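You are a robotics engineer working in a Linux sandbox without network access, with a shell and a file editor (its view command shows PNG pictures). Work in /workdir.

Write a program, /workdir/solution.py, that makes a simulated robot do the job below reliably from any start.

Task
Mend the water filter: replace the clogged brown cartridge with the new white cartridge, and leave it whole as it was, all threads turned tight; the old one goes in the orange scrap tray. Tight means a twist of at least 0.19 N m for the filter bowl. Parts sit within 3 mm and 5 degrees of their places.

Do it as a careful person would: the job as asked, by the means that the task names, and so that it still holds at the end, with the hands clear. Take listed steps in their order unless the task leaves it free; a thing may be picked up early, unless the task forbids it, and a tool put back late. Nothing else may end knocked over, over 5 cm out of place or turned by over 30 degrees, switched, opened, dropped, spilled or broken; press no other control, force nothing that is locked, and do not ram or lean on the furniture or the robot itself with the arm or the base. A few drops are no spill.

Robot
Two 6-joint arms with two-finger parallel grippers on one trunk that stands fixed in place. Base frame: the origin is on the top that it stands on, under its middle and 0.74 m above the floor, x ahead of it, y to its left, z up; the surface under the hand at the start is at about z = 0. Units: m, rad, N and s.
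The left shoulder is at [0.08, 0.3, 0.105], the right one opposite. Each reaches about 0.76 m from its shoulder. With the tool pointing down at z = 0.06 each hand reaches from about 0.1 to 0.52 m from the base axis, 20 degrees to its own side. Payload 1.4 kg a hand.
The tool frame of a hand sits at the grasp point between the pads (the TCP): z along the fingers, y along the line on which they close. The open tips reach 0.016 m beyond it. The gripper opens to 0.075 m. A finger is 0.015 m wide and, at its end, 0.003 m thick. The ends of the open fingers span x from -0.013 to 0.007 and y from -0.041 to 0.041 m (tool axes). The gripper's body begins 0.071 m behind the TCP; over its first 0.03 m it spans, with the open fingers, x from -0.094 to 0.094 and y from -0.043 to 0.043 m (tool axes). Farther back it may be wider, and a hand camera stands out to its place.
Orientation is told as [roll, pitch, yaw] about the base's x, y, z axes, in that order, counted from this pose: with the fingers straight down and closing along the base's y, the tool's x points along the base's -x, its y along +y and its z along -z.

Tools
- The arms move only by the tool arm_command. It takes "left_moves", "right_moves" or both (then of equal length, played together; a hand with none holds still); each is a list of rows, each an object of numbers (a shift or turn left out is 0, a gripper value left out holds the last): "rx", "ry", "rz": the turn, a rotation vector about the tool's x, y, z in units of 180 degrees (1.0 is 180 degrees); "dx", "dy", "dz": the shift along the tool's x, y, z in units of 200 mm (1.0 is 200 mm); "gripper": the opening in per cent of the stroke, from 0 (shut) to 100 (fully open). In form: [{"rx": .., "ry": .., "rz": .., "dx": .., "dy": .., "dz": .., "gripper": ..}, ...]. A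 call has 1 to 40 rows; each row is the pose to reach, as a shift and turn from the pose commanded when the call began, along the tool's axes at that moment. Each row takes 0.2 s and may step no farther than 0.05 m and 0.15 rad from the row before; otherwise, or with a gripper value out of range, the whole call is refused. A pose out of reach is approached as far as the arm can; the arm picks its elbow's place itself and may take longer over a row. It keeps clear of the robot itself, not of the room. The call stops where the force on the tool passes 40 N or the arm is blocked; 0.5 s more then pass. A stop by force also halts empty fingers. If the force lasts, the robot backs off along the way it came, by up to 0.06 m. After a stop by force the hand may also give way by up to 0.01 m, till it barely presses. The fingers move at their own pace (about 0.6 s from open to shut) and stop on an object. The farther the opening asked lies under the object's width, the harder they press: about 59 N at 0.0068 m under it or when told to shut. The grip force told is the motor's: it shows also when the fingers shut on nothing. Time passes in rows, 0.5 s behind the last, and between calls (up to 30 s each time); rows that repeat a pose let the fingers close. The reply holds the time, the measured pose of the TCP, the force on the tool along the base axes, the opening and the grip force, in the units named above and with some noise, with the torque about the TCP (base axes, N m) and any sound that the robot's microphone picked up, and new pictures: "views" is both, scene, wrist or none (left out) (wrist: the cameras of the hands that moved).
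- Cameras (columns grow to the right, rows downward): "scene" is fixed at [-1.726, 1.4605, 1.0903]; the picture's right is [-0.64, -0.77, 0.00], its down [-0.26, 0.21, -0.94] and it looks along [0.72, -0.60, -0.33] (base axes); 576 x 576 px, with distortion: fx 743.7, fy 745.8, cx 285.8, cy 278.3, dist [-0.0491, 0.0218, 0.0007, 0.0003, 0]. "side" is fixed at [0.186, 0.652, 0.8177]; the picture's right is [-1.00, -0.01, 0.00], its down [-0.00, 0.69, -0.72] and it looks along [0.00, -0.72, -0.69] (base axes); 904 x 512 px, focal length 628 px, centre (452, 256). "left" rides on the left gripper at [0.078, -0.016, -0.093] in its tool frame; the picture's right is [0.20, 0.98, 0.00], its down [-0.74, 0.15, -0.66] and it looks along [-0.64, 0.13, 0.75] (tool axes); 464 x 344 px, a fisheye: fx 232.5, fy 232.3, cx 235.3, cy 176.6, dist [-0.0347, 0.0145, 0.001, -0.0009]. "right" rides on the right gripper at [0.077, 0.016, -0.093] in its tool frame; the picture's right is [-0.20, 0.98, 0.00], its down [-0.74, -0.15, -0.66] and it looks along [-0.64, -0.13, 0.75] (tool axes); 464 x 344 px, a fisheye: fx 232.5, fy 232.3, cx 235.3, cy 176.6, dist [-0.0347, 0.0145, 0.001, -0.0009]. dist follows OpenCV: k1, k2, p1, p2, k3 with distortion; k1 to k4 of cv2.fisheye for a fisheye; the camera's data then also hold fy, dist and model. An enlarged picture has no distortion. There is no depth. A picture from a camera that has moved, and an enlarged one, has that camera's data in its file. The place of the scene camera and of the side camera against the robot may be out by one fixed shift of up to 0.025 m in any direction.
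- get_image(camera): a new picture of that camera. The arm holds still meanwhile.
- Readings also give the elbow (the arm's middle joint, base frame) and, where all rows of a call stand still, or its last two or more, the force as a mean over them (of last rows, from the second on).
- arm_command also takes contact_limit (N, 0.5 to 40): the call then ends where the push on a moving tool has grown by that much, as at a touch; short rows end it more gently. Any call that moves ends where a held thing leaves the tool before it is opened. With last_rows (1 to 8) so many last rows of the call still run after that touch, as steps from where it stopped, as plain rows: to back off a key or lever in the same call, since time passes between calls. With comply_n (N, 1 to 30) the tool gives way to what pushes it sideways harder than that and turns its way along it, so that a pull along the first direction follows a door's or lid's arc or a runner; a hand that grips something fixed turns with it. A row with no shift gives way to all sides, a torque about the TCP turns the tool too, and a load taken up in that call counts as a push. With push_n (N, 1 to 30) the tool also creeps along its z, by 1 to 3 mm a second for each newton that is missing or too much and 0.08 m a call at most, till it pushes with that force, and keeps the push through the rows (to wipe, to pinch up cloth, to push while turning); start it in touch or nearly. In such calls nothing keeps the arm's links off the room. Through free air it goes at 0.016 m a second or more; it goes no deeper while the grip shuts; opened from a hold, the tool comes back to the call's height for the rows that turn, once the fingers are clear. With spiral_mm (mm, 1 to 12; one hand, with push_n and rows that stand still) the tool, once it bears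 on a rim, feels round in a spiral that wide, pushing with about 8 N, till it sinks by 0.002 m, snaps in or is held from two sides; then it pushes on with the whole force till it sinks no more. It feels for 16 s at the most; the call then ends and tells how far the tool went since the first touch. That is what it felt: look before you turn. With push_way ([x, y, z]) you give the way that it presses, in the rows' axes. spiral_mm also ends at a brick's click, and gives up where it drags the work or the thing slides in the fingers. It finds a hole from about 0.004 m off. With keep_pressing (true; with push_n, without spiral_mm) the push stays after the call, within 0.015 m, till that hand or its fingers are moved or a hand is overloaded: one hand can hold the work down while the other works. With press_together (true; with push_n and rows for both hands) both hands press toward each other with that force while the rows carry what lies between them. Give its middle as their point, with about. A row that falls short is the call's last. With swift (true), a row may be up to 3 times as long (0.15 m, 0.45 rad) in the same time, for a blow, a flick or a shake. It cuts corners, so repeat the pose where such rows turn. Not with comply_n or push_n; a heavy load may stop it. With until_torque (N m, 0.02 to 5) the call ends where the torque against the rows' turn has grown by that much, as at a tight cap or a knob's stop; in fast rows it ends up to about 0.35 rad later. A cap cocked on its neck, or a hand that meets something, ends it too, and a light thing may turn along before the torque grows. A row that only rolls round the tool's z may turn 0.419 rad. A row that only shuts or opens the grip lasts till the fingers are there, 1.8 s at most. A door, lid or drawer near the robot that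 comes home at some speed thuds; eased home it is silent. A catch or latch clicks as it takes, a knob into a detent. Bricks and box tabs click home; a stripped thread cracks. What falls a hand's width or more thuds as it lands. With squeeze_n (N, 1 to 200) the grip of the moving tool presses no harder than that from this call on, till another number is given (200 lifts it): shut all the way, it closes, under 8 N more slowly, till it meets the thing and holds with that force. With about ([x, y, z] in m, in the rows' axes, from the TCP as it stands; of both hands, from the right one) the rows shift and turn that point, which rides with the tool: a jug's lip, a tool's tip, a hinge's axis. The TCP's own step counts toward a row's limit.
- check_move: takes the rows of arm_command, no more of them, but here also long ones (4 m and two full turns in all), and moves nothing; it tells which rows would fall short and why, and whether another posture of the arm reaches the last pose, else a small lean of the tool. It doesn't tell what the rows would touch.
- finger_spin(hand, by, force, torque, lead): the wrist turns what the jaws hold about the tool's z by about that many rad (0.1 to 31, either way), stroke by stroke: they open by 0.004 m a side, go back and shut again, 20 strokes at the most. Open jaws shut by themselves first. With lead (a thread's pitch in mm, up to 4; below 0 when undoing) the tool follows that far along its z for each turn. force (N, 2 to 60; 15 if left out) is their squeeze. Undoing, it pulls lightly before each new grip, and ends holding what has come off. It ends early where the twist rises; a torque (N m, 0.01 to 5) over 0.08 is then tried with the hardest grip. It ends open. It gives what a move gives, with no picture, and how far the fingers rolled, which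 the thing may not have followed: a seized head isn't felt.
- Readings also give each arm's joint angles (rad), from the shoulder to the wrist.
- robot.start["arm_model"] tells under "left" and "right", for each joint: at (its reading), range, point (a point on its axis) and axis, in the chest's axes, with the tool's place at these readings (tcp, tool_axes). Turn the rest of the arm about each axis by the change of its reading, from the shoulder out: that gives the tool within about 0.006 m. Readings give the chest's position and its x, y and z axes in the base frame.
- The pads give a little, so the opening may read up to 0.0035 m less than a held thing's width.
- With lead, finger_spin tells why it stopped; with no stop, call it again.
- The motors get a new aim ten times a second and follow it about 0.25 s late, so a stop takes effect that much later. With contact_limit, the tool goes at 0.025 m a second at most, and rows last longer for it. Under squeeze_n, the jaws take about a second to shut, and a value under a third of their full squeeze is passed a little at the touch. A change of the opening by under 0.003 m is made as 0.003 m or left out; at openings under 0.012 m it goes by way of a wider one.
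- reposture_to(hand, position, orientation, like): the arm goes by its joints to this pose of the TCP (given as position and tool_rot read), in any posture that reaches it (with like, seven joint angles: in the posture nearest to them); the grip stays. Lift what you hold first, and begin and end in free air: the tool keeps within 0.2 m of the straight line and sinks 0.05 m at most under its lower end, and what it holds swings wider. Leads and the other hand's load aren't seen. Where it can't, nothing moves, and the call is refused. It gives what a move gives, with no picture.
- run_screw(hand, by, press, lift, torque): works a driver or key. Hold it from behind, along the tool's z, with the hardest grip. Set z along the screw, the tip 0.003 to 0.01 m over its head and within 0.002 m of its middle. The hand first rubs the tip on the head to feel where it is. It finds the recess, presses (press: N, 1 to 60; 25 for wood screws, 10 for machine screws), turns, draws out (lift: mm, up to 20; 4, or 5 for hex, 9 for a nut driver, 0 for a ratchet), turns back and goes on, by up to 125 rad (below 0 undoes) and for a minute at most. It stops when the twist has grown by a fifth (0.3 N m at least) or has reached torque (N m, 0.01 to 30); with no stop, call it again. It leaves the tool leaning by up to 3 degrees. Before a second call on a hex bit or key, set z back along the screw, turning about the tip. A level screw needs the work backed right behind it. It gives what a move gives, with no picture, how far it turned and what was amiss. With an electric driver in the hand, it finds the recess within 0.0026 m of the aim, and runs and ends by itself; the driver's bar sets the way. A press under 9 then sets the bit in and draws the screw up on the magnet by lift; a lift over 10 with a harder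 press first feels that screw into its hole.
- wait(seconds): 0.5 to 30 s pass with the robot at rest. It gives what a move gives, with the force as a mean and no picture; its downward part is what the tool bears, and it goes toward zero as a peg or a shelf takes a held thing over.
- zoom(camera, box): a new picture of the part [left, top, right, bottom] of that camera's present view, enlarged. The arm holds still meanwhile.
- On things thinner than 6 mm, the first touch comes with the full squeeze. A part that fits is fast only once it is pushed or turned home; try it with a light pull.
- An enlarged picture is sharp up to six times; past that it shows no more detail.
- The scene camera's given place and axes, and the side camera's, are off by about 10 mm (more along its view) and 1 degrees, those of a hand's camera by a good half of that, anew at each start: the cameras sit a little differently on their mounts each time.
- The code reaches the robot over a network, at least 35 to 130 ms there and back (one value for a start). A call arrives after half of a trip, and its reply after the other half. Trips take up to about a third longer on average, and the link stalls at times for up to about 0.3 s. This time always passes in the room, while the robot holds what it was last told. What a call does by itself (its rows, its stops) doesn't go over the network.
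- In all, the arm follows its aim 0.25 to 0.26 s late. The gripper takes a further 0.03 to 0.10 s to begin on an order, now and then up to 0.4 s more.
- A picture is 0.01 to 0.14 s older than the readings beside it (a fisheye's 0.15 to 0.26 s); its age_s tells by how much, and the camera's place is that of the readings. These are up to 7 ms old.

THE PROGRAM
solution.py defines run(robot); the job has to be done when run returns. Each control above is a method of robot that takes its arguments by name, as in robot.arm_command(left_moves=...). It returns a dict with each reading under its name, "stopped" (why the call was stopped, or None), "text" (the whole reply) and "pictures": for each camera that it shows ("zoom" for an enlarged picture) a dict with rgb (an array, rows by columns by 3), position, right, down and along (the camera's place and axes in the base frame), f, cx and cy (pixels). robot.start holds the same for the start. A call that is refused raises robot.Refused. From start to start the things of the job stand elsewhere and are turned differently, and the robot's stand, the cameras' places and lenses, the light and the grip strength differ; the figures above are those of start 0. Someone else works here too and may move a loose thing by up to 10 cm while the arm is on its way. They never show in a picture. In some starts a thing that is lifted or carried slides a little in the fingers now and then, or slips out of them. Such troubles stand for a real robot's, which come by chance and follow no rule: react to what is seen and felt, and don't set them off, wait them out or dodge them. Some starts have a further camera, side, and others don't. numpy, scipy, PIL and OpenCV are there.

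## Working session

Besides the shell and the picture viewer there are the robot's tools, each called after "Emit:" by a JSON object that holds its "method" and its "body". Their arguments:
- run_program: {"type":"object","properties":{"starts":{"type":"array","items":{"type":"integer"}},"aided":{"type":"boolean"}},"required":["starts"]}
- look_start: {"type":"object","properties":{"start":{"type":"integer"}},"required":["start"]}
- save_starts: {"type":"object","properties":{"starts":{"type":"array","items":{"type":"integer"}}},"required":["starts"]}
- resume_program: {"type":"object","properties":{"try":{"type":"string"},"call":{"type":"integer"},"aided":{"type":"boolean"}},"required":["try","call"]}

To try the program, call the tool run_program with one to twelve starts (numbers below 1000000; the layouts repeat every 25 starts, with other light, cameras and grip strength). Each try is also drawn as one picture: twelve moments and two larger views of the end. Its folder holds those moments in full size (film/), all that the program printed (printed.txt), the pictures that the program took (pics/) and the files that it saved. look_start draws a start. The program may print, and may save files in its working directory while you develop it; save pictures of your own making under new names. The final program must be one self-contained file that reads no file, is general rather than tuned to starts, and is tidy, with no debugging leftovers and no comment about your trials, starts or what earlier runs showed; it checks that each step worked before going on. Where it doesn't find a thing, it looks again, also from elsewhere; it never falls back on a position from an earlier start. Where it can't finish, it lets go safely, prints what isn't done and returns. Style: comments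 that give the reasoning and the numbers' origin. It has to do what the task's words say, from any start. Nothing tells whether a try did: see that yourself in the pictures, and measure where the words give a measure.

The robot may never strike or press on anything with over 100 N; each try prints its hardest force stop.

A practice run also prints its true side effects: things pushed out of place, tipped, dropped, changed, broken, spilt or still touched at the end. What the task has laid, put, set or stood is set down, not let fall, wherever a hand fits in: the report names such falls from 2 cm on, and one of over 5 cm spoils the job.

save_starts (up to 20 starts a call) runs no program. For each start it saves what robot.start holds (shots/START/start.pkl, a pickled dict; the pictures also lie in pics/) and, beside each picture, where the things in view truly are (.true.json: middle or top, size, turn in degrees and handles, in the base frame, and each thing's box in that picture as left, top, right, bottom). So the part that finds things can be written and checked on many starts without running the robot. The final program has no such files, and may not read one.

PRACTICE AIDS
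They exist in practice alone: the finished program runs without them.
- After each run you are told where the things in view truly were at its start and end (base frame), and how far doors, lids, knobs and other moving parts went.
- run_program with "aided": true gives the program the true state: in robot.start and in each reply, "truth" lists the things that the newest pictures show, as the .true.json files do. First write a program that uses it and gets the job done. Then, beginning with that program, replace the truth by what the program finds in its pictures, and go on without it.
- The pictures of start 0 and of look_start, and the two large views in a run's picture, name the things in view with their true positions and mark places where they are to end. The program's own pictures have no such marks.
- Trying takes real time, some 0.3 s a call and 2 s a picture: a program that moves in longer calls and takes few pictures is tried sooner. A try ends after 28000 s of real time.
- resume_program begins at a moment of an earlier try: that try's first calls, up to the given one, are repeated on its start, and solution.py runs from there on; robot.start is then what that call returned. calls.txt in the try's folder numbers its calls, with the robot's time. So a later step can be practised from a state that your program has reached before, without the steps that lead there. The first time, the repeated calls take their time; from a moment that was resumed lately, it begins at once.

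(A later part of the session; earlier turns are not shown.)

```bash
cd /workdir; cat src/p3.py src/p4.py src/p5.py
```

```text
# ------------------------------------------------------------------ shapes

class Shape:
    """The outline of a thing about its own z axis.

    Drums and open tubes (radius, bottom, top) hide what is behind them. Rings (radius, z), the
    two flanks of walls (radius, bottom, top) and straight lines (from, to) show as edges. So do
    the sides (from, to, height) of a plate: by their foot if they face the eye, else by their top.
    """

    def __init__(self, drums=(), rings=(), walls=(), lines=(), tubes=(), sides=()):
        self.drums, self.rings, self.walls = list(drums), list(rings), list(walls)
        self.lines, self.tubes, self.sides = list(lines), list(tubes), list(sides)

    def __add__(self, other):
        return Shape(**{kind: items + vars(other)[kind] for kind, items in vars(self).items()})

    def raised(self, by):
        drums, walls, tubes = ([(r, a + by, b + by) for r, a, b in items] for items in (self.drums, self.walls, self.tubes))
        return Shape(drums, [(r, z + by) for r, z in self.rings], walls, self.lines, tubes, self.sides)

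    def edges(self, eye, step):
        """Points about step apart on the edges that show from eye, and the edges' directions there."""
        points, tangents, lines = [], [], list(self.lines)
        for radius, z in self.rings:
            ring = circle(radius, z, int(2 * np.pi * radius / step) + 6)
            points.append(ring)
            tangents.append(np.cross(UP, ring) / radius)
        for radius, bottom, top in self.walls:
            flank = np.arccos(min(radius / norm(eye[:2]), 1))
            for side in radius * heading(bearing(eye) + np.array([flank, -flank])):
                lines.append((side + bottom * UP, side + top * UP))
        for a, b, height in self.sides:
            lines.append(np.array([a, b]) + height * UP * (np.cross(b - a, UP) @ (eye - a) < 0))
        for a, b in lines:
            n = int(norm(b - a) / step) + 1
            points.append(a + np.outer((np.arange(n) + 0.5) / n, b - a))
            tangents.append(np.tile((b - a) / norm(b - a), (n, 1)))
        points, tangents = np.vstack(points), np.vstack(tangents)
        shown = ~self.hides(points, eye)
        return points[shown], tangents[shown]

    def hides(self, points, eye):
        way, hidden = eye - points + 1e-9, np.zeros(len(points), bool)
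        a, b, c = ((u[:, :2] * v[:, :2]).sum(1) for u, v in ((way, way), (points, way), (points, points)))
        for k, (radius, bottom, top) in enumerate(self.drums + self.tubes):  # shrunk a little, not to hide its own edges
            root = np.sqrt(np.maximum(b * b - a * (c - (radius - 2e-4)**2), 0))
            near, far = (-root - b) / a, (root - b) / a
            caps = np.sort([(bottom + 1e-4 - points[:, 2]) / way[:, 2], (top - 1e-4 - points[:, 2]) / way[:, 2]], 0).clip(0, 1)
            through = (k >= len(self.drums)) & (near < caps[0]) & (caps[1] < far)
            hidden |= (np.minimum(far, caps[1]) > np.maximum(near, caps[0])) & ~through
        return hidden


def drum(radius, bottom, top):
    return Shape([(radius, bottom, top)], [(radius, bottom), (radius, top)], [(radius, bottom, top)])


def polygon(corners, closed=True):
    corners = np.array(corners, float)
    return Shape(lines=list(zip(corners, np.roll(corners, -1, 0)))[:None if closed else -1])


def rectangle(half_x, half_y, z):
    return np.array([[half_x, half_y, z], [-half_x, half_y, z], [-half_x, -half_y, z], [half_x, -half_y, z]])


# The right hand at full opening (x, y, z in mm, tool axes; the left is its mirror image), measured
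# from its camera's pictures: the finger edges that always show, and the corners of a finger and the palm.
FINGER_EDGES = np.array([
    [(5, 37.7, 16), (-3, 37.3, 14.5)], [(5, -38.3, 15.6), (-3, -37.6, 14.3)],
    [(-5.1, 36.9, 13), (-44.9, 39, -36.1)], [(-5, -37.2, 13), (-45.1, -38.1, -36)],
    [(5.9, 40.3, 15), (8.2, 43.9, -11.9)], [(6.2, -40.7, 15), (8, -43.5, -12)],
    [(7.5, 45, -14), (-4.9, 68, -41.5)], [(7.3, -44.9, -14), (-3, -69.7, -40.7)]]) / 1000
FINGER_CORNERS = np.array([(7, 36.5, 17), (-4, 36.5, 16), (7, 42, 17), (-57, 37.5, -48), (15, 37.5, -66),
                           (-4, 71, -41), (-12, 74, -50), (8, 62, -70), (-60, 58, -70)]) / 1000
PALM_CORNERS = np.array(list(itertools.product((-96, 8), (-62, 62), (-68, -110)))) / 1000


# ------------------------------------------------------------------- views

Sight = namedtuple("Sight", "pose match length")  # match: the share of the edges, that long in all, that fit


class View:
    """A hand camera's picture, placed by the arm's readings and the camera's measured mount."""

    def __init__(self, arm, picture):
        self.arm, self.rgb = arm, picture["rgb"]
        self.tool = compose(camera_pose(picture), inverse(arm.given_camera))
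        self.eye, self.axes = compose(self.tool, arm.camera)
        self.focal = np.array([picture["f"], picture.get("fy", picture["f"])])
        self.centre, self.lens = np.array([picture["cx"], picture["cy"]]), np.r_[1, picture["dist"][:4]]
        finger = FINGER_CORNERS - [0, (FULL_OPENING - arm.gap) / 2, 0]
        self.hand = [ConvexHull(corners).equations for corners in (finger, finger * [1, -1, 1], PALM_CORNERS)]
        self.screens = []  # (shape, pose) of whatever else stands in the way
        # Logarithms make edges and colours the same in light and shade. Colour edges count double.
        logs = np.log(self.rgb.astype(np.float32) + 25)
        self.soft = cv2.GaussianBlur(2 * logs - logs.mean(2, keepdims=True), (0, 0), 0.8)

    def project(self, X):
        local = (X - self.eye) @ self.axes
        off = norm(local[..., :2], axis=-1) + 1e-12
        angle = np.arctan2(off, local[..., 2])
        bent = angle * np.polyval(self.lens[::-1], np.minimum(angle**2, 2.5))
        return local[..., :2] * (bent / off)[..., None] * self.focal + self.centre

    def shows(self, X):
        """Which points are inside the picture, whose corners past 1.09 rad are black, and not hidden."""
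        pixels = self.project(X)
        shown = ((pixels > 4) & (pixels < np.array(self.rgb.shape[1::-1]) - 5)).all(-1)
        shown &= norm((pixels - self.centre) / self.focal, axis=-1) < 1.07
        eye, local = ((Y - self.tool[0]) @ self.tool[1] for Y in (self.eye, X))
        for faces in self.hand:  # with a margin, or its strong edges would be taken for a faint one beside them
            rate = (local - eye) @ faces[:, :3].T
            crossing = (0.0015 - faces[:, :3] @ eye - faces[:, 3]) / (rate + 1e-12)
            shown &= np.where(rate < 0, crossing, 0).max(-1) > np.where(rate < 0, np.inf, crossing).min(-1)
        for shape, (p, R) in self.screens:
            shown &= ~shape.hides((X - p) @ R, (self.eye - p) @ R)
        return shown

    def outline(self, shape, pose, pivot, step):
        """The shape's edges in the picture: pixels, normals, weights, and how they answer to its motion."""
        p, R = pose
        points, tangents = shape.edges((self.eye - p) @ R, step)
        X = p + points @ R.T
        shown = self.shows(X)
        X, tangents = X[shown], tangents[shown] @ R.T
        pixels = self.project(X)
        slopes = np.stack([(self.project(X + 1e-4 * axis) - pixels) / 1e-4 for axis in LEVEL], 2)
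        along = np.einsum("nij,nj->ni", slopes, tangents)
        normals = along[:, ::-1] * [1, -1] / norm(along, axis=1)[:, None]
        across = np.einsum("ni,nij->nj", normals, slopes)
        weights = norm(along, axis=1) / norm(across, axis=1)  # an edge seen end-on counts for little
        return pixels, normals, weights, np.hstack([across, np.cross(X - p - R @ pivot, across)])

    def contrast(self, pixels, normals, reach):
        """Edge strength across each point, out to reach pixels either way."""
        lines = pixels[:, None] + np.arange(-reach - 1, reach + 2)[:, None] * normals[:, None]
        total = 0
        for aside in (-2.5, -0.8, 0.8, 2.5):  # averaging along the edge mutes grain and speckle
            at = (lines + aside * (normals[:, ::-1] * [1, -1])[:, None]).astype(np.float32)
            total = total + cv2.remap(self.soft, at, None, cv2.INTER_LINEAR, borderMode=cv2.BORDER_REPLICATE)
        return norm(total[:, 2:] - total[:, :-2], axis=2) / 8

    def fit(self, shape, pose, spread, pivot=np.zeros(3), step=0.003):
        """Lays the shape on the picture's edges.

        The columns of spread are the likely errors of pose: a shift of pivot and a turn about it.
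        """
        rng, moved, size = np.random.default_rng(0), np.zeros(spread.shape[1]), spread.shape[1]
        for stage, scale in enumerate((1, 0.3, 0, 0, 0, 0)):
            pixels, normals, weights, slopes = self.outline(shape, pose, pivot, step if scale else step / 2)
            if len(pixels) < 15:
                return Sight(pose, 0.0, 0.0)
            slopes, each = slopes @ spread, np.arange(len(pixels))
            if scale:  # a random search over the whole spread, on edges that are blurred less and less
                scatter = scale * np.sqrt((slopes**2).sum(1).mean())
                reach = int(3.2 * scatter) + 5
                edges = self.contrast(pixels, normals, reach)
                edges /= edges + 0.05
                trials = rng.normal(size=(4000, size)) * scale
                for turn in range(7):
                    blur = max(1, scatter / 6 * 0.6**turn)
                    ridge = cv2.GaussianBlur(edges, (0, 1), blur) - cv2.GaussianBlur(edges, (0, 1), 3 * blur + 2)
                    ridge = np.pad(ridge / (ridge.std() + 1e-9), ((0, 0), (1, 1)))
                    at = np.rint(trials @ slopes.T).astype(int).clip(-reach - 1, reach + 1) + reach + 1
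                    score = ridge[each, at] @ weights / weights.sum() - 0.015 * ((trials + moved)**2).sum(1)
                    best = trials[np.argsort(-score)[:40]]
                    jitter = rng.normal(size=(1000, size)) * rng.uniform(0.08, 0.4, (1000, 1)) * scale * 0.65**turn
                    trials = np.vstack([best, np.repeat(best, 25, 0) + jitter])
                change = best[0]
            else:  # then least squares on the nearest edge, with strays weighted down
                reach = max(3, 7 - stage)
                edges, steps = self.contrast(pixels, normals, reach), np.arange(-reach, reach + 1)
                k = np.argmax(edges * np.exp(-0.5 * (steps / reach)**2), 1).clip(1, 2 * reach - 1)
                before, peak, after = (edges[each, k + d] for d in (-1, 0, 1))
                found = (peak >= np.maximum(before, after)) * weights * peak**2 / (peak**2 + 0.03**2)
                offsets = steps[k] + (0.5 * (before - after) / np.minimum(before - 2 * peak + after, -1e-6)).clip(-1, 1)
                change = np.zeros(size)
                for _ in range(5):
                    weighted = slopes.T * found / (1 + (offsets - slopes @ change)**2)**2 / 4
                    change = np.linalg.solve(weighted @ slopes + np.eye(size), weighted @ offsets - moved)
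            moved, motion = moved + change, spread @ change
            R = rot(motion[3:]) @ pose[1]
            pose = pose[0] + motion[:3] + (pose[1] - R) @ pivot, R
        match = found @ (abs(offsets - slopes @ change) < 1.2) / weights.sum()
        return Sight(pose, float(match), float(weights.sum() * step / 2))


def likely(shift, turn, axes=LEVEL):
    """A spread for View.fit from standard errors along and about the given axes."""
    return np.kron(np.eye(2), axes) * np.r_[np.broadcast_to(shift, 3), np.broadcast_to(turn, 3)]


def measure_mount(arm, picture):
    """The camera sits about 5 mm and 0.6 degrees off its given place; its own fingers show which way."""
    view = View(arm, picture)
    view.hand = []
    fingers = Shape(lines=FINGER_EDGES * arm.mirror)
    seen = view.fit(fingers, view.tool, likely(0.005, 0.01), arm.camera[0], 0.002)
    if seen.match > 0.75:
        arm.camera = compose(inverse(seen.pose), (view.eye, view.axes))


# ------------------------------------------------------------------ things
# Sizes are measured from pictures. A thing's z starts at its underside.
# Each thing has a shape for View.fit, a pattern of (colour, points, weight) for scan,
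# and a body for the arms to keep clear of.

Part = namedtuple("Part", "name radius height colour")
BASE = Part("base", 0.04, 0.042, "blue")
BROWN = Part("brown cartridge", 0.026, 0.025, "orange")
WHITE = Part("white cartridge", 0.026, 0.025, "white")
LOWER_MESH = Part("lower mesh", 0.0275, 0.01, "grey")
RESIN = Part("resin cartridge", 0.026, 0.025, "orange")
UPPER_MESH = Part("upper mesh", 0.0275, 0.01, "grey")
CARBON = Part("carbon cartridge", 0.026, 0.025, "grey")
STRAINER = Part("strainer", 0.0275, 0.0105, "green")
BOWL = Part("bowl", 0.034, 0.1455, "blue")
UPPER_PARTS = [RESIN, UPPER_MESH, CARBON, STRAINER]
CLOGGED = [BASE, BROWN, LOWER_MESH, *UPPER_PARTS, BOWL]
MENDED = [BASE, WHITE, LOWER_MESH, *UPPER_PARTS, BOWL]

SPIGOT = 0.007  # its height; it is 0.016 wide, with a 0.002 chamfer
BOWL_SEAT = 0.0345  # the tight bowl's rim over the table
BOWL_CAP = 0.1275  # the cap's top over the rim; the eight-sided knob stands on it
KNOB = 0.034  # across its flats
PITCH, THREAD = 0.002, 0.006  # the thread's pitch and length


def outline_of(part):
    if part is BASE:
        neck = Shape([(0.029, 0.032, 0.04)], [(0.0293, 0.04)])
        plate = Shape(sides=[(a, b, 0.006) for a, b in polygon(rectangle(0.084, 0.0525, 0)).lines])
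        return plate + drum(0.04, 0.006, 0.032) + neck
    if part is BOWL:  # clear between its blue collar and cap
        return Shape([(0.0335, 0, 0.012), (0.034, 0.1228, BOWL_CAP - 0.002), (0.017, BOWL_CAP, part.height)],
                     [(0.0306, 0.0117), (0.034, 0.1228), (0.0315, BOWL_CAP), (0.0176, part.height)],
                     [(0.0333, 0.012, 0.1228), (0.0176, BOWL_CAP, part.height)])
    return drum(part.radius, 0, part.height)


def border(half_x, half_y, z):
    corners = rectangle(half_x, half_y, z)
    return np.linspace(corners, np.roll(corners, -1, 0), 4, endpoint=False).reshape(-1, 3)


class Pile:
    """Parts that stand on one another: on the base, on the table or in a hand."""
    step = 0.003
    loose = THREAD  # how far a bowl on the base still has to be screwed down

    def __init__(self, parts, pose=None):
        self.parts, self.pose = list(parts), pose

    name = property(lambda self: "filter" if BASE in self.parts else self.parts[0].name)
    least_match = property(lambda self: 0.4 if BASE in self.parts else 0.5)  # the base's edges are blue on blue
    turns = property(lambda self: np.arange(0, 180 if BASE in self.parts else 1, 15) * DEG)
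    reach = property(lambda self: 0.085 if BASE in self.parts else max(part.radius for part in self.parts))
    top = property(lambda self: self.level(self.parts[-1]) + self.parts[-1].height)
    pivot = property(lambda self: self.top / 2 * UP)

    def level(self, part):
        if part is BOWL:
            return BOWL_SEAT + self.loose if BASE in self.parts else 0.0
        return sum(below.height for below in self.parts[:self.parts.index(part)])

    def foot_of(self, part):
        return self.pose[0] + self.level(part) * UP

    def shape(self):
        shape = sum((outline_of(part).raised(self.level(part)) for part in self.parts), Shape())
        if self.parts == [WHITE]:  # the shade round its foot makes it look this wide
            shape = drum(0.0265, 0, WHITE.height)
        if BOWL not in self.parts:
            return shape + Shape([(0.008, 0, 0.006)], [(0.004, SPIGOT)], [(0.008, 0, 0.005)]).raised(self.top)
        if BASE not in self.parts:
            return shape + Shape(rings=[(0.0335, 0)], walls=[(0.0335, 0, 0.012)])
        inside = Shape([(0.0275, BASE.height, 0.147)])  # seen through the bowl, its edges are too faint
        return outline_of(BASE) + outline_of(BOWL).raised(self.level(BOWL)) + inside

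    def screen(self):
        """What the pile hides when it is held. The bowl is clear but for its collar and its cap."""
        if BOWL in self.parts:
            return Shape([(0.035, 0.12, BOWL_CAP)], tubes=[(0.0345, -0.001, 0.013), (0.0295, -0.001, 0.013)])
        return Shape([(self.reach, 0, self.top)])

    def pattern(self):
        lid = self.parts[-1]
        top = circle(0.024, self.top - 0.02) if lid is BOWL else circle(0.017, self.top)
        if BASE in self.parts:
            return [(lid.colour, top, 0.4), ("blue", circle(0.032, 0.03), 0.2),
                    ("wood", border(0.07, 0.04, 0.006), -0.2), ("wood", border(0.1, 0.068, 0), 0.2)]
        return [(lid.colour, top, 0.6), ("wood", circle(self.reach + 0.017, min(self.top / 2, 0.012), 16), 0.4)]

    def body(self):
        centre = self.pose[0]
        pieces = [post(centre, 0.034, self.top - 0.018), post(centre, 0.018, self.top)] if BOWL in self.parts else [
            post(centre, 0.028, self.top), post(centre, 0.008, self.top + SPIGOT)]
        if BASE in self.parts:  # with its two pipe stubs and its plate
            pieces += [post(centre, 0.04, 0.034), block(self.pose, 0.067, 0.012, 0.032),
                       block(self.pose, 0.084, 0.0525, 0.008)]
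        return lambda X: np.minimum.reduce([piece(X) for piece in pieces])

    def balls(self):
        """The pile as an arm's load."""
        levels = np.linspace(0.005, self.top - 0.003, int(self.top / 0.035) + 2)
        centres = np.vstack([circle(self.reach - 0.006, z, 8) for z in levels])
        return np.c_[self.pose[0] + centres @ self.pose[1].T, np.full(len(centres), 0.009)]


def wall_behind(base, leaflet):
    """The base is bolted square to the table, 0.45 from its edge on the leaflet's side; there the wall rises."""
    back = base[1][:, 1] * np.sign((leaflet[0] - base[0]) @ base[1][:, 1])
    return lambda X: 0.45 - (X - base[0]) @ back


class Tray:
    name, pose, step, least_match = "scrap tray", None, 0.003, 0.7
    turns, reach, floor, top = np.arange(0, 180, 10) * DEG, 0.08, 0.004, 0.028
    pivot = top * UP

    def shape(self):
        return polygon(rectangle(0.065, 0.055, self.top))

    def pattern(self):
        inside = np.vstack([border(0.056, 0.046, self.top), circle(0.025, self.top, 6)])
        return [("orange", inside, 0.6), ("orange", border(0.076, 0.066, self.top), -0.4)]

    def body(self):
        return block(self.pose, 0.065, 0.055, self.top)


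class Leaflet:
    """The instructions, a leaning board that is only in the way."""
    name, pose, step, least_match = "leaflet", None, 0.008, 0.75
    turns, pivot, reach = np.arange(0, 360, 8) * DEG, 0.1 * UP, 0.09
    corners = np.array([[-0.21, 0.028, 0.265], [-0.21, -0.097, 0], [0.21, -0.097, 0], [0.21, 0.028, 0.265]])

    def shape(self):
        return polygon(self.corners, closed=False)  # its top edge is lost against the wall

    def pattern(self):
        sides = np.linspace(self.corners[1:3], self.corners[::3], 9)[1:8:2] * [0.9, 1, 1]
        face = np.linspace(sides[:, 0], sides[:, 1], 9).reshape(-1, 3).round(4)
        around = np.vstack([np.linspace([-0.2, -0.115, 0], [0.2, -0.115, 0], 9), rectangle(0.235, 0.015, 0) - [0, 0.085, 0]])
        return [("print", face, 0.6), ("wood", around, 0.4)]

    def body(self):
        """A wedge, grown by 0.015 since it is only seen from afar."""
        front = np.array([0, -0.265, 0.125]) / 0.293
        back = np.array([0, 0.265, 0.069]) / 0.274
        faces = [(front, 0.088), (back, 0.094), ((1, 0, 0), 0.21), ((-1, 0, 0), 0.21), (UP, 0.265), ((0, -1, 0), 0.097)]
        return convex(self.pose, [(normal, offset + 0.015) for normal, offset in faces])


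# ------------------------------------------------------------------ search

CELL = 0.007
GRID = np.stack(np.meshgrid(np.arange(-0.35, 0.85, CELL), np.arange(-0.9, 0.9, CELL), [0.0], indexing="ij"), -1)[:, :, 0]


def ramp(x, no, yes):
    return np.clip(2 * (x - no) / (yes - no) - 1, -1, 1)


def tints(view):
    """Brightness, blueness and redness. Shade and grain move bare wood along the first two only."""
    red, green, blue = np.log(cv2.GaussianBlur(view.rgb, (0, 0), 1).astype(np.float32) + 10).transpose(2, 0, 1)
    return green, blue - red, red + blue / 2 - 1.5 * green


def learn_table(arm, views):
    """Each camera has its own cast, so colours count from that of the table between the arms' feet."""
    patch = GRID[(abs(GRID[..., 0] - 0.13) < 0.1) & (abs(GRID[..., 1]) < 0.25)]
    samples = []
    for view in views:
        column, row = np.rint(view.project(patch[view.shows(patch)])).astype(int).T
        samples.append(np.stack(tints(view), -1)[row, column])
    arm.table_tint = np.median(np.vstack(samples), 0)


def colours(view):
    """How well each pixel fits each colour, from -1 to 1. The limits lie midway between measured values."""
    light, blueness, redness = tints(view)
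    blueness, redness = blueness - view.arm.table_tint[1], redness - view.arm.table_tint[2]
    neutral = np.minimum(ramp(blueness, 0.15, 0.35), ramp(blueness, 0.85, 0.65))
    pale = np.minimum(neutral, ramp(light, 4.5, 5.0))
    ink = cv2.blur(cv2.morphologyEx(light, cv2.MORPH_BLACKHAT, np.ones((13, 13))).clip(0, 0.5), (17, 17))
    return {"wood": np.minimum.reduce([ramp(blueness, 0.35, 0.15), ramp(redness, 0.14, 0.06), ramp(light, 3.8, 4.3)]),
            "grey": neutral, "white": pale, "blue": ramp(blueness, 0.5, 0.9), "green": ramp(redness, -0.15, -0.35),
            "orange": ramp(redness, 0.04, 0.14),
            "print": np.minimum(ramp(ink, 0.02, 0.07), cv2.blur(cv2.dilate(pale, np.ones((9, 9))), (9, 9)))}


def scan(view, pattern, turns):
    """How well a pattern of (colour, points, weight) fits the view at each turn and each cell of the table."""
    fits, layers = colours(view), {}
    score = np.zeros((len(turns),) + GRID.shape[:2], np.float32)
    for colour, points, weight in pattern:
        for z in np.unique(points[:, 2]):
            if z not in layers:
                layers[z] = view.project(GRID + z * UP).astype(np.float32), view.shows(GRID.reshape(-1, 3) + z * UP)
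            layer = cv2.remap(fits[colour], layers[z][0], None, cv2.INTER_LINEAR) * layers[z][1].reshape(GRID.shape[:2])
            for k, turn in enumerate(turns):
                for shift in np.rint(points[points[:, 2] == z] @ yawed(turn).T / CELL).astype(int):
                    score[k] += np.roll(layer, -shift[:2], (0, 1)) * (weight / len(points))
    return score


def bare_table(views):
    """Places on the table as (x, y, how far bare wood reaches round them). The nearer views count for more."""
    wood = [scan(view, [("wood", np.zeros((1, 3)), 1)], np.zeros(1))[0] for view in views]
    weights = [view.shows(GRID.reshape(-1, 3)).reshape(GRID.shape[:2]) / norm(GRID - view.eye, axis=-1)**4
               for view in views]
    bare = cv2.blur(np.sum(np.multiply(wood, weights), 0) / (np.sum(weights, 0) + 1e-6), (3, 3)) > 0.3
    widths = CELL * cv2.distanceTransform(bare.astype(np.uint8), cv2.DIST_L2, 5)
    return (GRID + widths[..., None] * UP)[::4, ::4].reshape(-1, 3)


def peaks(score, turns, count):
    score = score.copy()
    for _ in range(count):
        k, i, j = np.unravel_index(score.argmax(), score.shape)
        yield float(score[k, i, j]), (GRID[i, j], yawed(turns[k]))
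        score[:, max(i - 4, 0):i + 5, max(j - 4, 0):j + 5] = -1


def levelled(view, pose):
    """Where a thing stands, given that it is upright: its seeming lean is the camera's own."""
    level = rot(swing(pose[1][:, 2], UP))
    return (view.eye + level @ (pose[0] - view.eye)) * [1, 1, 0], level @ pose[1]


def search(view, thing, within=None):
    """Sights of a thing anywhere on the table, or within that far of its last place, each with a weight."""
    score = scan(view, thing.pattern(), thing.turns)
    if within:
        score[:, norm(GRID - thing.pose[0], axis=-1) > within] = -1
    found, shape = [], thing.shape()
    for colour_fit, pose in peaks(score, thing.turns, 2):
        if colour_fit < 0.35:
            break
        # The colours fix the thing's place in the picture. A camera that leans or sits
        # otherwise than it is read moves it along the line of sight.
        ray = pose[0] + thing.pivot - view.eye
        slide = ray / min(ray[2], -0.2 * norm(ray))
        spread = np.hstack([0.04 * np.vstack([np.outer(slide, np.cross(LEVEL, ray)[:, 2]), LEVEL]),
                            0.007 * np.r_[slide, 0, 0, 0][:, None],
                            likely([2.2 * thing.step, 2.2 * thing.step, 0.002], [0.005, 0.005, 0.06])])
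        sight = view.fit(shape, pose, spread, thing.pivot, thing.step)
        if sight.match > thing.least_match:
            found.append((colour_fit * sight.match**2 * sight.length / norm(ray), sight))
    return sorted(found, key=lambda pair: -pair[0])[:1]


def place_in(views, thing, within=None):
    """The place on which most of the views agree, or None. Single views are up to 0.04 out."""
    found = [(weight, levelled(view, sight.pose)) for view in views for weight, sight in search(view, thing, within)]
    if not found:
        return None
    weights, places = np.array([w for w, _ in found]), np.array([pose[0] for _, pose in found])
    yaws = np.array([bearing(pose[1][:, 0]) for _, pose in found])
    near = cdist(places, places) < 0.07
    weights = weights * near[np.argmax(near @ weights)]
    fold = 1 if thing.turns[-1] > np.pi else 2  # most things look the same after half a turn
    return weights @ places / weights.sum(), yawed(np.angle(weights @ np.exp(1j * fold * yaws)) / fold)
```

```bash
cd /workdir; cat src/p6.py src/p7.py
```

```text
# ---------------------------------------------------------------- planning

# A hold: how high over the underside of what is lifted the fingers pinch it, and how far they tilt.
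Hold = namedtuple("Hold", "height tilt")
PINCH = np.array([0.0015, 0, 0.01])  # the point between the pads that goes on a part's axis, 0.007 from the tips
AMPLE, ENOUGH = 0.035, 0.01  # clearances
# The soft wrist bears a hard pull or push only if that goes through its pitch axis,
# which lies 0.24 behind the tips and 0.044 aside.
STRAIGHT = 10 * DEG
PRESS = Hold(0.008, STRAIGHT)  # the hold on the mesh, with the tips just off the cartridge under it
FROM_BELOW = Hold(0.021, STRAIGHT)  # the hold on the brown cartridge, counted from its spigot's tip
UPSIDE_DOWN = (BROWN.height + SPIGOT) * UP, np.diag([1.0, -1.0, -1.0])
HANDS = "the two hands"  # where the brown cartridge and its mesh go to be parted


def grasp(hold, yaw):
    """The tool's pose from the middle of the underside of what it holds."""
    R = leaning(yaw, hold.tilt)
    return hold.height * UP - R @ PINCH, R


def holds(parts):
    """Ways to take these parts, the best first. A tilt lets the camera see under them."""
    if parts[0] is BOWL:  # as low as it goes with the cap and the knob 0.011 from the palm
        return [Hold(height, tilt * DEG) for height, tilt in ((0.075, 30), (0.07, 37), (0.065, 45), (0.058, 52), (0.047, 60))]
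    if parts[-1] is LOWER_MESH:
        height, tilts = Pile(parts).level(LOWER_MESH) + PRESS.height, (10, 25, 36)
    elif len(parts) > 1:  # the pads bear on the wider mesh over the lowest cartridge
        height, tilts = Pile(parts).level(RESIN if RESIN in parts else parts[0]) + 0.016, (30, 15, 42, 0)
    else:
        height, tilts = 0.012, (25, 10, 0, 36, -15)
    return [Hold(height, tilt * DEG) for tilt in tilts]


def stand_off(parts, hold):
    """How far the hand draws back until its tips are 0.025 over the parts or beside them."""
    return min(0.06 / max(np.sin(hold.tilt), 0.01), (Pile(parts).top - hold.height + 0.039) / np.cos(hold.tilt))


def lift_of(parts, pile):
    """How far parts rise to come clear of a pile: the bowl has to pass the strainer's spigot at 0.155."""
    return 0.14 if parts[0] is BOWL and BASE in getattr(pile, "parts", ()) else 0.045


def openings(arm, target, bottom, hold, back, lift):
    """The yaws round a place, 9 degrees apart, and how clear the hand is at each as it comes, lifts and goes."""
    turns = np.arange(-126, 127, 9) * DEG
    p, R = grasp(hold, arm.azimuth(bottom) + turns)
    p = bottom + np.stack([p, backed((p, R), back / 2)[0], backed((p, R), back)[0], p + lift / 2 * UP, p + lift * UP])
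    R = np.broadcast_to(R, p.shape + (3,))
    clear = np.minimum(arm.clearance(p, R, target, FULL_OPENING).min(0), AMPLE) - 0.002 * abs(turns)
    for failed in arm.failed:  # what went wrong is tried again only if nothing else is left
        unlike = norm((arm.joints((p, R)) - failed) * LEVER, axis=-1).min(0)
        clear -= (0.002 + 0.9 * np.maximum(clear - 1.3 * ENOUGH, 0)) * np.exp(-(unlike / 0.07)**2)
    return arm.azimuth(bottom) + turns, clear


def access(arm, target, bottom, parts, hold):
    """The clearance and the yaw with which an arm can best take or leave parts whose underside is at bottom."""
    yaws, clear = openings(arm, target, bottom, hold, stand_off(parts, hold), lift_of(parts, target))
    return clear.max(), yaws[clear.argmax()]


def seat_on(target, parts):
    """Where the underside of parts comes to lie on a pile or in the tray."""
    height = target.floor if isinstance(target, Tray) else Pile(target.parts + parts).level(parts[0])
    return target.pose[0] + height * UP


def ratchet(arms, pile):
    """The arm, hold and yaws for the widest clear strokes on the knob, in whole flats of 45 degrees."""
    choices = []
    for arm, tilt in itertools.product(arms, (36, 42, 30, 48, 55)):
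        hold = Hold(BOWL_CAP + 0.012, tilt * DEG)
        yaws, clear = openings(arm, pile, pile.pose[0] + (BOWL_SEAT + 0.003) * UP, hold, 0.06, 0.015)
        for flats in (1, 2, 3):
            for first in range(len(yaws) - 5 * flats):
                least = clear[first:first + 5 * flats + 1].min()
                choices.append((least + 0.012 * flats * (least > 2 * ENOUGH), arm, hold, yaws[first], flats * 45 * DEG))
    score, *choice = max(choices, key=lambda c: c[0])
    if score < 0:
        raise Trouble("neither hand can turn the knob")
    return choice


def meeting(arm):
    """The place and the yaw at which an arm best holds its load level for the other to pull at it."""
    grid = np.array(list(itertools.product(np.arange(0.12, 0.3, 0.04), (0, -0.05, 0.05), (0.25, 0.3, 0.35), (0, -20, 20))))
    yaws = bearing(arm.other.foot - arm.foot) + grid[:, 3] * DEG
    clear = AMPLE * 2
    for hand, yaw in ((arm, yaws), (arm.other, yaws + np.pi)):
        for back in (0.02, 0.07, 0.12):
            pose = grid[:, :3] - back * heading(yaw), leaning(yaw, 90 * DEG + STRAIGHT)
            clear = np.minimum(clear, hand.clearance(*pose, HANDS, FULL_OPENING))
    k = np.argmax(clear - 0.02 * norm(grid[:, :3] - [0.18, 0, 0.28], axis=1) - 1e-4 * abs(grid[:, 3]))
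    return grid[k, :3], yaws[k]


# ----------------------------------------------------------------- the job

class Moved(Trouble):
    """A thing isn't where the plan had it, so the plan is made anew."""


SQUEEZE = 30  # N, for carrying and for the knob, round which the fingers then slip before 1.1 N m
# Over the thread's last 30 degrees the twist rises to about 0.33 N m, then the bowl meets its seat.
# 0.19 N m is asked, and the arm's friction adds up to 0.15 to the reading.
TIGHT = 0.42

MAX_STEPS, MAX_FAILURES = 80, 5  # the job takes 17 to 21 steps if all goes well; failures count in a row

# Where each hand looks from: (turn of the arm toward the middle, roll of the hand, reach).
FIRST_LOOKS = [(0, 100), (55, 100), (55, -100), (0, -100), (-55, -100), (-55, 100)]
FURTHER_LOOKS = [(-28, 70, 0.32), (28, 70, 0.32), (80, 40), (80, -100), (28, -70, 0.32), (-28, -70, 0.32), (-70, 0)]


class Job:
    """Keeps track of where every part is, and picks each step from that. So a failed step can be taken up again."""

    def __init__(self, robot):
        self.robot, self.room = robot, fixtures()
        self.arms = [Arm(robot, side, self.room) for side in ("left", "right")]
        self.arms[0].other, self.arms[1].other = self.arms[::-1]
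        self.filter, self.tray, self.leaflet = Pile(CLOGGED), Tray(), Leaflet()
        self.piles = [self.filter, Pile([WHITE])]  # all that stands; a held pile is with its arm
        self.filter.loose, self.screwed = 0.0, True
        self.places = None  # where the table is bare
        self.room_to_press = 1.8 * ENOUGH  # with less, the white cartridge is moved into the open first
        self.replans = 0  # how often the present step has been planned anew
        self.drift = np.zeros(3)  # how far the readings stray from the true arc in a stroke on the knob

    # ------------------------------------------------------------ seeing

    def place(self, thing, pose):
        thing.pose = pose
        self.room[thing] = thing.body()

    def pile_of(self, part):
        return next((pile for pile in self.piles if part in pile.parts), None)

    def look(self, arm, at=None):
        picture = self.robot.get_image(camera=arm.side)["pictures"][arm.side]
        if arm.camera is arm.given_camera:
            measure_mount(arm, picture)
        view = View(arm, picture)
        arm.pose = view.tool
        view.screens = [(pile.shape(), pile.pose) for pile in self.piles if at and pile is not at and pile.pose]
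        return view

    def survey(self):
        """Lifts both hands over everything, measures the cameras' mounts and finds the things."""
        for arm in self.arms:
            measure_mount(arm, self.robot.start["pictures"][arm.side])
        if play({arm: rise(arm) for arm in self.arms}):
            raise Trouble("a hand was stopped as it rose")
        feet = np.array([arm.foot[:2] for arm in self.arms])
        self.room["unseen"] = lambda X: np.maximum(X[..., 2] - 0.27, 0.2 - norm(X[..., None, :2] - feet, axis=-1).min(-1))
        views, missing = [], [self.leaflet, self.tray, *self.piles]
        for looks in (FIRST_LOOKS, FURTHER_LOOKS):
            for arm in self.arms:
                views += self.tour(arm, looks)
                learn_table(arm, [view for view in views if view.arm is arm])
            for thing in missing:
                thing.pose = place_in(views, thing)
            missing = [thing for thing in missing if not thing.pose]
            if not missing:
                break
        if missing or any(arm.camera is arm.given_camera for arm in self.arms):
            raise Trouble(f"the {missing[0].name} wasn't found" if missing else "a camera doesn't show its fingers")
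        del self.room["unseen"]
        self.room["wall"] = wall_behind(self.filter.pose, self.leaflet.pose)
        self.places = bare_table(views)
        for thing in (self.leaflet, self.tray, *self.piles):
            self.place(thing, thing.pose)

    def tour(self, arm, looks):
        for look in looks:
            try:
                arm.travel(arm.look_pose(*look))
            except Blocked:
                continue
            yield self.look(arm)
        self.rest(arm)

    def seek(self, thing):
        """Looks for a thing from high up, with whichever hands are free to roll."""
        for looks, arm in itertools.product((FIRST_LOOKS, FURTHER_LOOKS), self.arms):
            if not arm.held:
                self.rest(arm.other)
                pose = place_in(list(self.tour(arm, looks)), thing, 0.25)
                if pose:
                    return self.place(thing, pose)
        raise Trouble(f"the {thing.name} is nowhere to be seen")

    def find(self, arm, thing, leeway=0.025):
        """The first close look at a thing: its pose as this arm's readings have it here.

        The plan holds if the thing is within the leeway. That grows with each new plan,
        since the two arms may disagree for good, by up to 0.05.
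        """
        view = self.look(arm, thing)
        if arm.held:
            self.measure_load(view)
        hand = compose(inverse(thing.pose), arm.pose)[0]  # about which its readings lean by 2 to 6 degrees
        sight = view.fit(thing.shape(), thing.pose, likely([0.012, 0.012, 0.007], [0.06, 0.06, 0.04]), hand)
        if sight.match < thing.least_match:
            found = search(view, thing, 0.16)
            if not found:
                self.seek(thing)
                raise Moved(f"the {thing.name} wasn't in sight")
            sight = found[0][1]
        planned = thing.pose[0]
        self.place(thing, levelled(view, sight.pose))
        if norm(thing.pose[0] - planned) > leeway + 0.01 * self.replans:
            raise Moved(f"the {thing.name} stands {norm(thing.pose[0] - planned):.3f} m from where it was seen")
        return sight.pose

    def follow(self, view, thing, seen):
        """A thing's pose after a short move, in which the readings drift by a few mm."""
        for scale in (1, 3):
            sight = view.fit(thing.shape(), seen, scale * likely(0.003, 0.012), thing.pivot)
            if sight.match > thing.least_match - 0.07:
                return sight.pose
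        raise Moved(f"the {thing.name} was lost from sight")

    def measure_load(self, view):
        """Updates how the load sits in the hand, as it may slide. The pads keep it in the middle and square."""
        held, pinch = view.arm.held, inverse(view.arm.held.pose)[0] + PINCH @ view.arm.held.pose[1]
        sights = [view.fit(held.shape(), compose(view.tool, held.pose),
                           likely([slide, 0.0007, slide], [0.015, swivel, 0.015], view.tool[1]), pinch)
                  for slide, swivel in ((0.0015, 0.02), (0.006, 0.12))]
        sight = sights[sights[1].match > sights[0].match + 0.06]
        if sight.match < 0.35:
            raise Trouble(f"the {held.name} can't be made out in the hand")
        held.pose = compose(inverse(view.tool), sight.pose)
        view.screens.append((held.screen(), sight.pose))

    # ---------------------------------------------------------- deciding

    def next_parts(self):
        """What to take next, or None when all is in place."""
        old, new, mesh = self.pile_of(BROWN), self.pile_of(WHITE), self.pile_of(LOWER_MESH)
        first = next((part for part in (BOWL, RESIN) if old and part in old.parts), None)
        if not first and mesh is not new:
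            room = max(self.prospect(arm, [LOWER_MESH], PRESS) for arm in self.pressers())
            first = WHITE if room < self.room_to_press else None  # to where the mesh can be pressed on
        first = first or (BROWN if old else LOWER_MESH if mesh is not new else self.wanted())
        return first and self.pile_of(first).parts[self.pile_of(first).parts.index(first):]

    def wanted(self):
        return next((part for part in MENDED if part not in self.filter.parts), None)

    def pressers(self):
        """The arms that had best press the mesh on: they get at it, and the other can scrap what hangs on it."""
        pile = self.pile_of(LOWER_MESH)
        parts = [part for part in pile.parts if part in (BROWN, LOWER_MESH)]
        able = [arm for arm in self.arms if BROWN not in parts or self.prospect(arm.other, [BROWN], FROM_BELOW) > ENOUGH]
        near = [arm for arm in able if access(arm, pile, pile.foot_of(parts[0]), parts, holds(parts)[0])[0] > ENOUGH]
        return near or able or self.arms

    def destination(self, parts):
        """Where parts belong just now; None means anywhere on the table."""
        if BROWN in parts:
            return self.tray if len(parts) == 1 else HANDS if len(parts) == 2 else None
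        if parts == [LOWER_MESH]:
            return self.pile_of(WHITE)
        return self.filter if parts[0] is self.wanted() and parts != [WHITE] and BROWN not in self.filter.parts else None

    def prospect(self, arm, parts, hold):
        """The clearance with which an arm with this hold can bring parts to where they belong."""
        target = self.destination(parts)
        if hold.tilt != STRAIGHT and (target is HANDS or parts == [LOWER_MESH]):
            return -1.0
        if target is HANDS:
            return min(self.prospect(arm.other, [BROWN], FROM_BELOW), self.prospect(arm, [LOWER_MESH], PRESS))
        return access(arm, target, seat_on(target, parts), parts, hold)[0] if target else AMPLE

    def free_place(self, arm, parts, hold):
        """A place on the table for parts, out of the way, from which they can go on. Returns it with a yaw."""
        places = self.places * [1, 1, 0]
        bodies = [body for key, body in self.room.items() if key != "table"] + [hand.base for hand in self.arms]
        space = np.min([self.places[:, 2]] + [body(places + 0.005 * UP) for body in bodies], 0)
        # The hands come at each thing from their arms' side.
        lanes = [rod(hand.foot, thing.pose[0], 0)(places) for hand in self.arms for thing in (self.tray, *self.piles)]
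        merit = 2 * space.clip(0, 0.08) + np.min(lanes, 0).clip(0, 0.15) - 0.1 * norm(places - [0.25, 0, 0], axis=1)
        merit += space.clip(0.08, 0.12)
        usable = (space > Pile(parts).reach + 0.022) & (norm(places - arm.foot, axis=1) < 0.6)
        if parts == [WHITE]:  # it stays there to have the mesh pressed on
            onward = [(hand, WHITE.height, [LOWER_MESH], PRESS) for hand in self.pressers()]
        else:
            onward = [(hand, 0, parts, way) for hand in self.arms for way in holds(parts)
                      if self.destination(parts) and self.prospect(hand, parts, way) > ENOUGH]
        choices = [(-1, None, None)]
        for place in places[usable][np.argsort(-merit[usable])]:
            clear, yaw = access(arm, "place", place, parts, hold)
            if onward and clear > max(choices)[0]:
                clear = min(clear, max(access(hand, "place", place + z * UP, *how)[0] for hand, z, *how in onward))
            if clear > max(choices)[0]:
                choices.append((clear, place, yaw))
            if clear > AMPLE - 0.005:
                break
        clear, place, yaw = choices[-1]
        if clear < ENOUGH / 2:
            raise Trouble(f"there is no free place for the {parts[0].name}")
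        return place, yaw

    def step(self):
        """Does the next thing. Returns True once the filter is whole and tight."""
        loaded = sorted((arm for arm in self.arms if arm.held), key=lambda arm: BROWN not in arm.held.parts)
        if loaded:
            return self.deliver(loaded[0])
        parts = self.next_parts()
        if not parts:
            self.tighten()
            return True
        return self.unscrew() if self.screwed else self.fetch(parts)

    def fetch(self, parts):
        """Takes parts with an arm that can also deliver them, or else with one that can bring them nearer."""
        pile, choices = self.pile_of(parts[0]), []
        for arm in self.arms:
            for rank, hold in enumerate(holds(parts)):
                clear, yaw = access(arm, pile, pile.foot_of(parts[0]), parts, hold)
                if clear > -ENOUGH / 2:
                    both = min(clear, self.prospect(arm, parts, hold))
                    choices.append(((both > ENOUGH, (both if both > ENOUGH else clear) - 0.002 * rank), arm, hold, yaw))
        if not choices:
            raise Trouble(f"neither hand gets at the {parts[0].name}")
        self.take(pile, parts, *max(choices, key=lambda choice: choice[0])[1:])

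    def deliver(self, arm):
        parts, hold = arm.held.parts, arm.hold
        target = self.destination(parts)
        if not target or self.prospect(arm, parts, hold) < ENOUGH / 2:
            return self.set_aside(arm)
        if target is HANDS:
            return self.pull_apart(arm)
        yaw = access(arm, target, seat_on(target, parts), parts, hold)[1]
        return self.scrap(arm, yaw) if target is self.tray else self.stack(arm, target, yaw)
```

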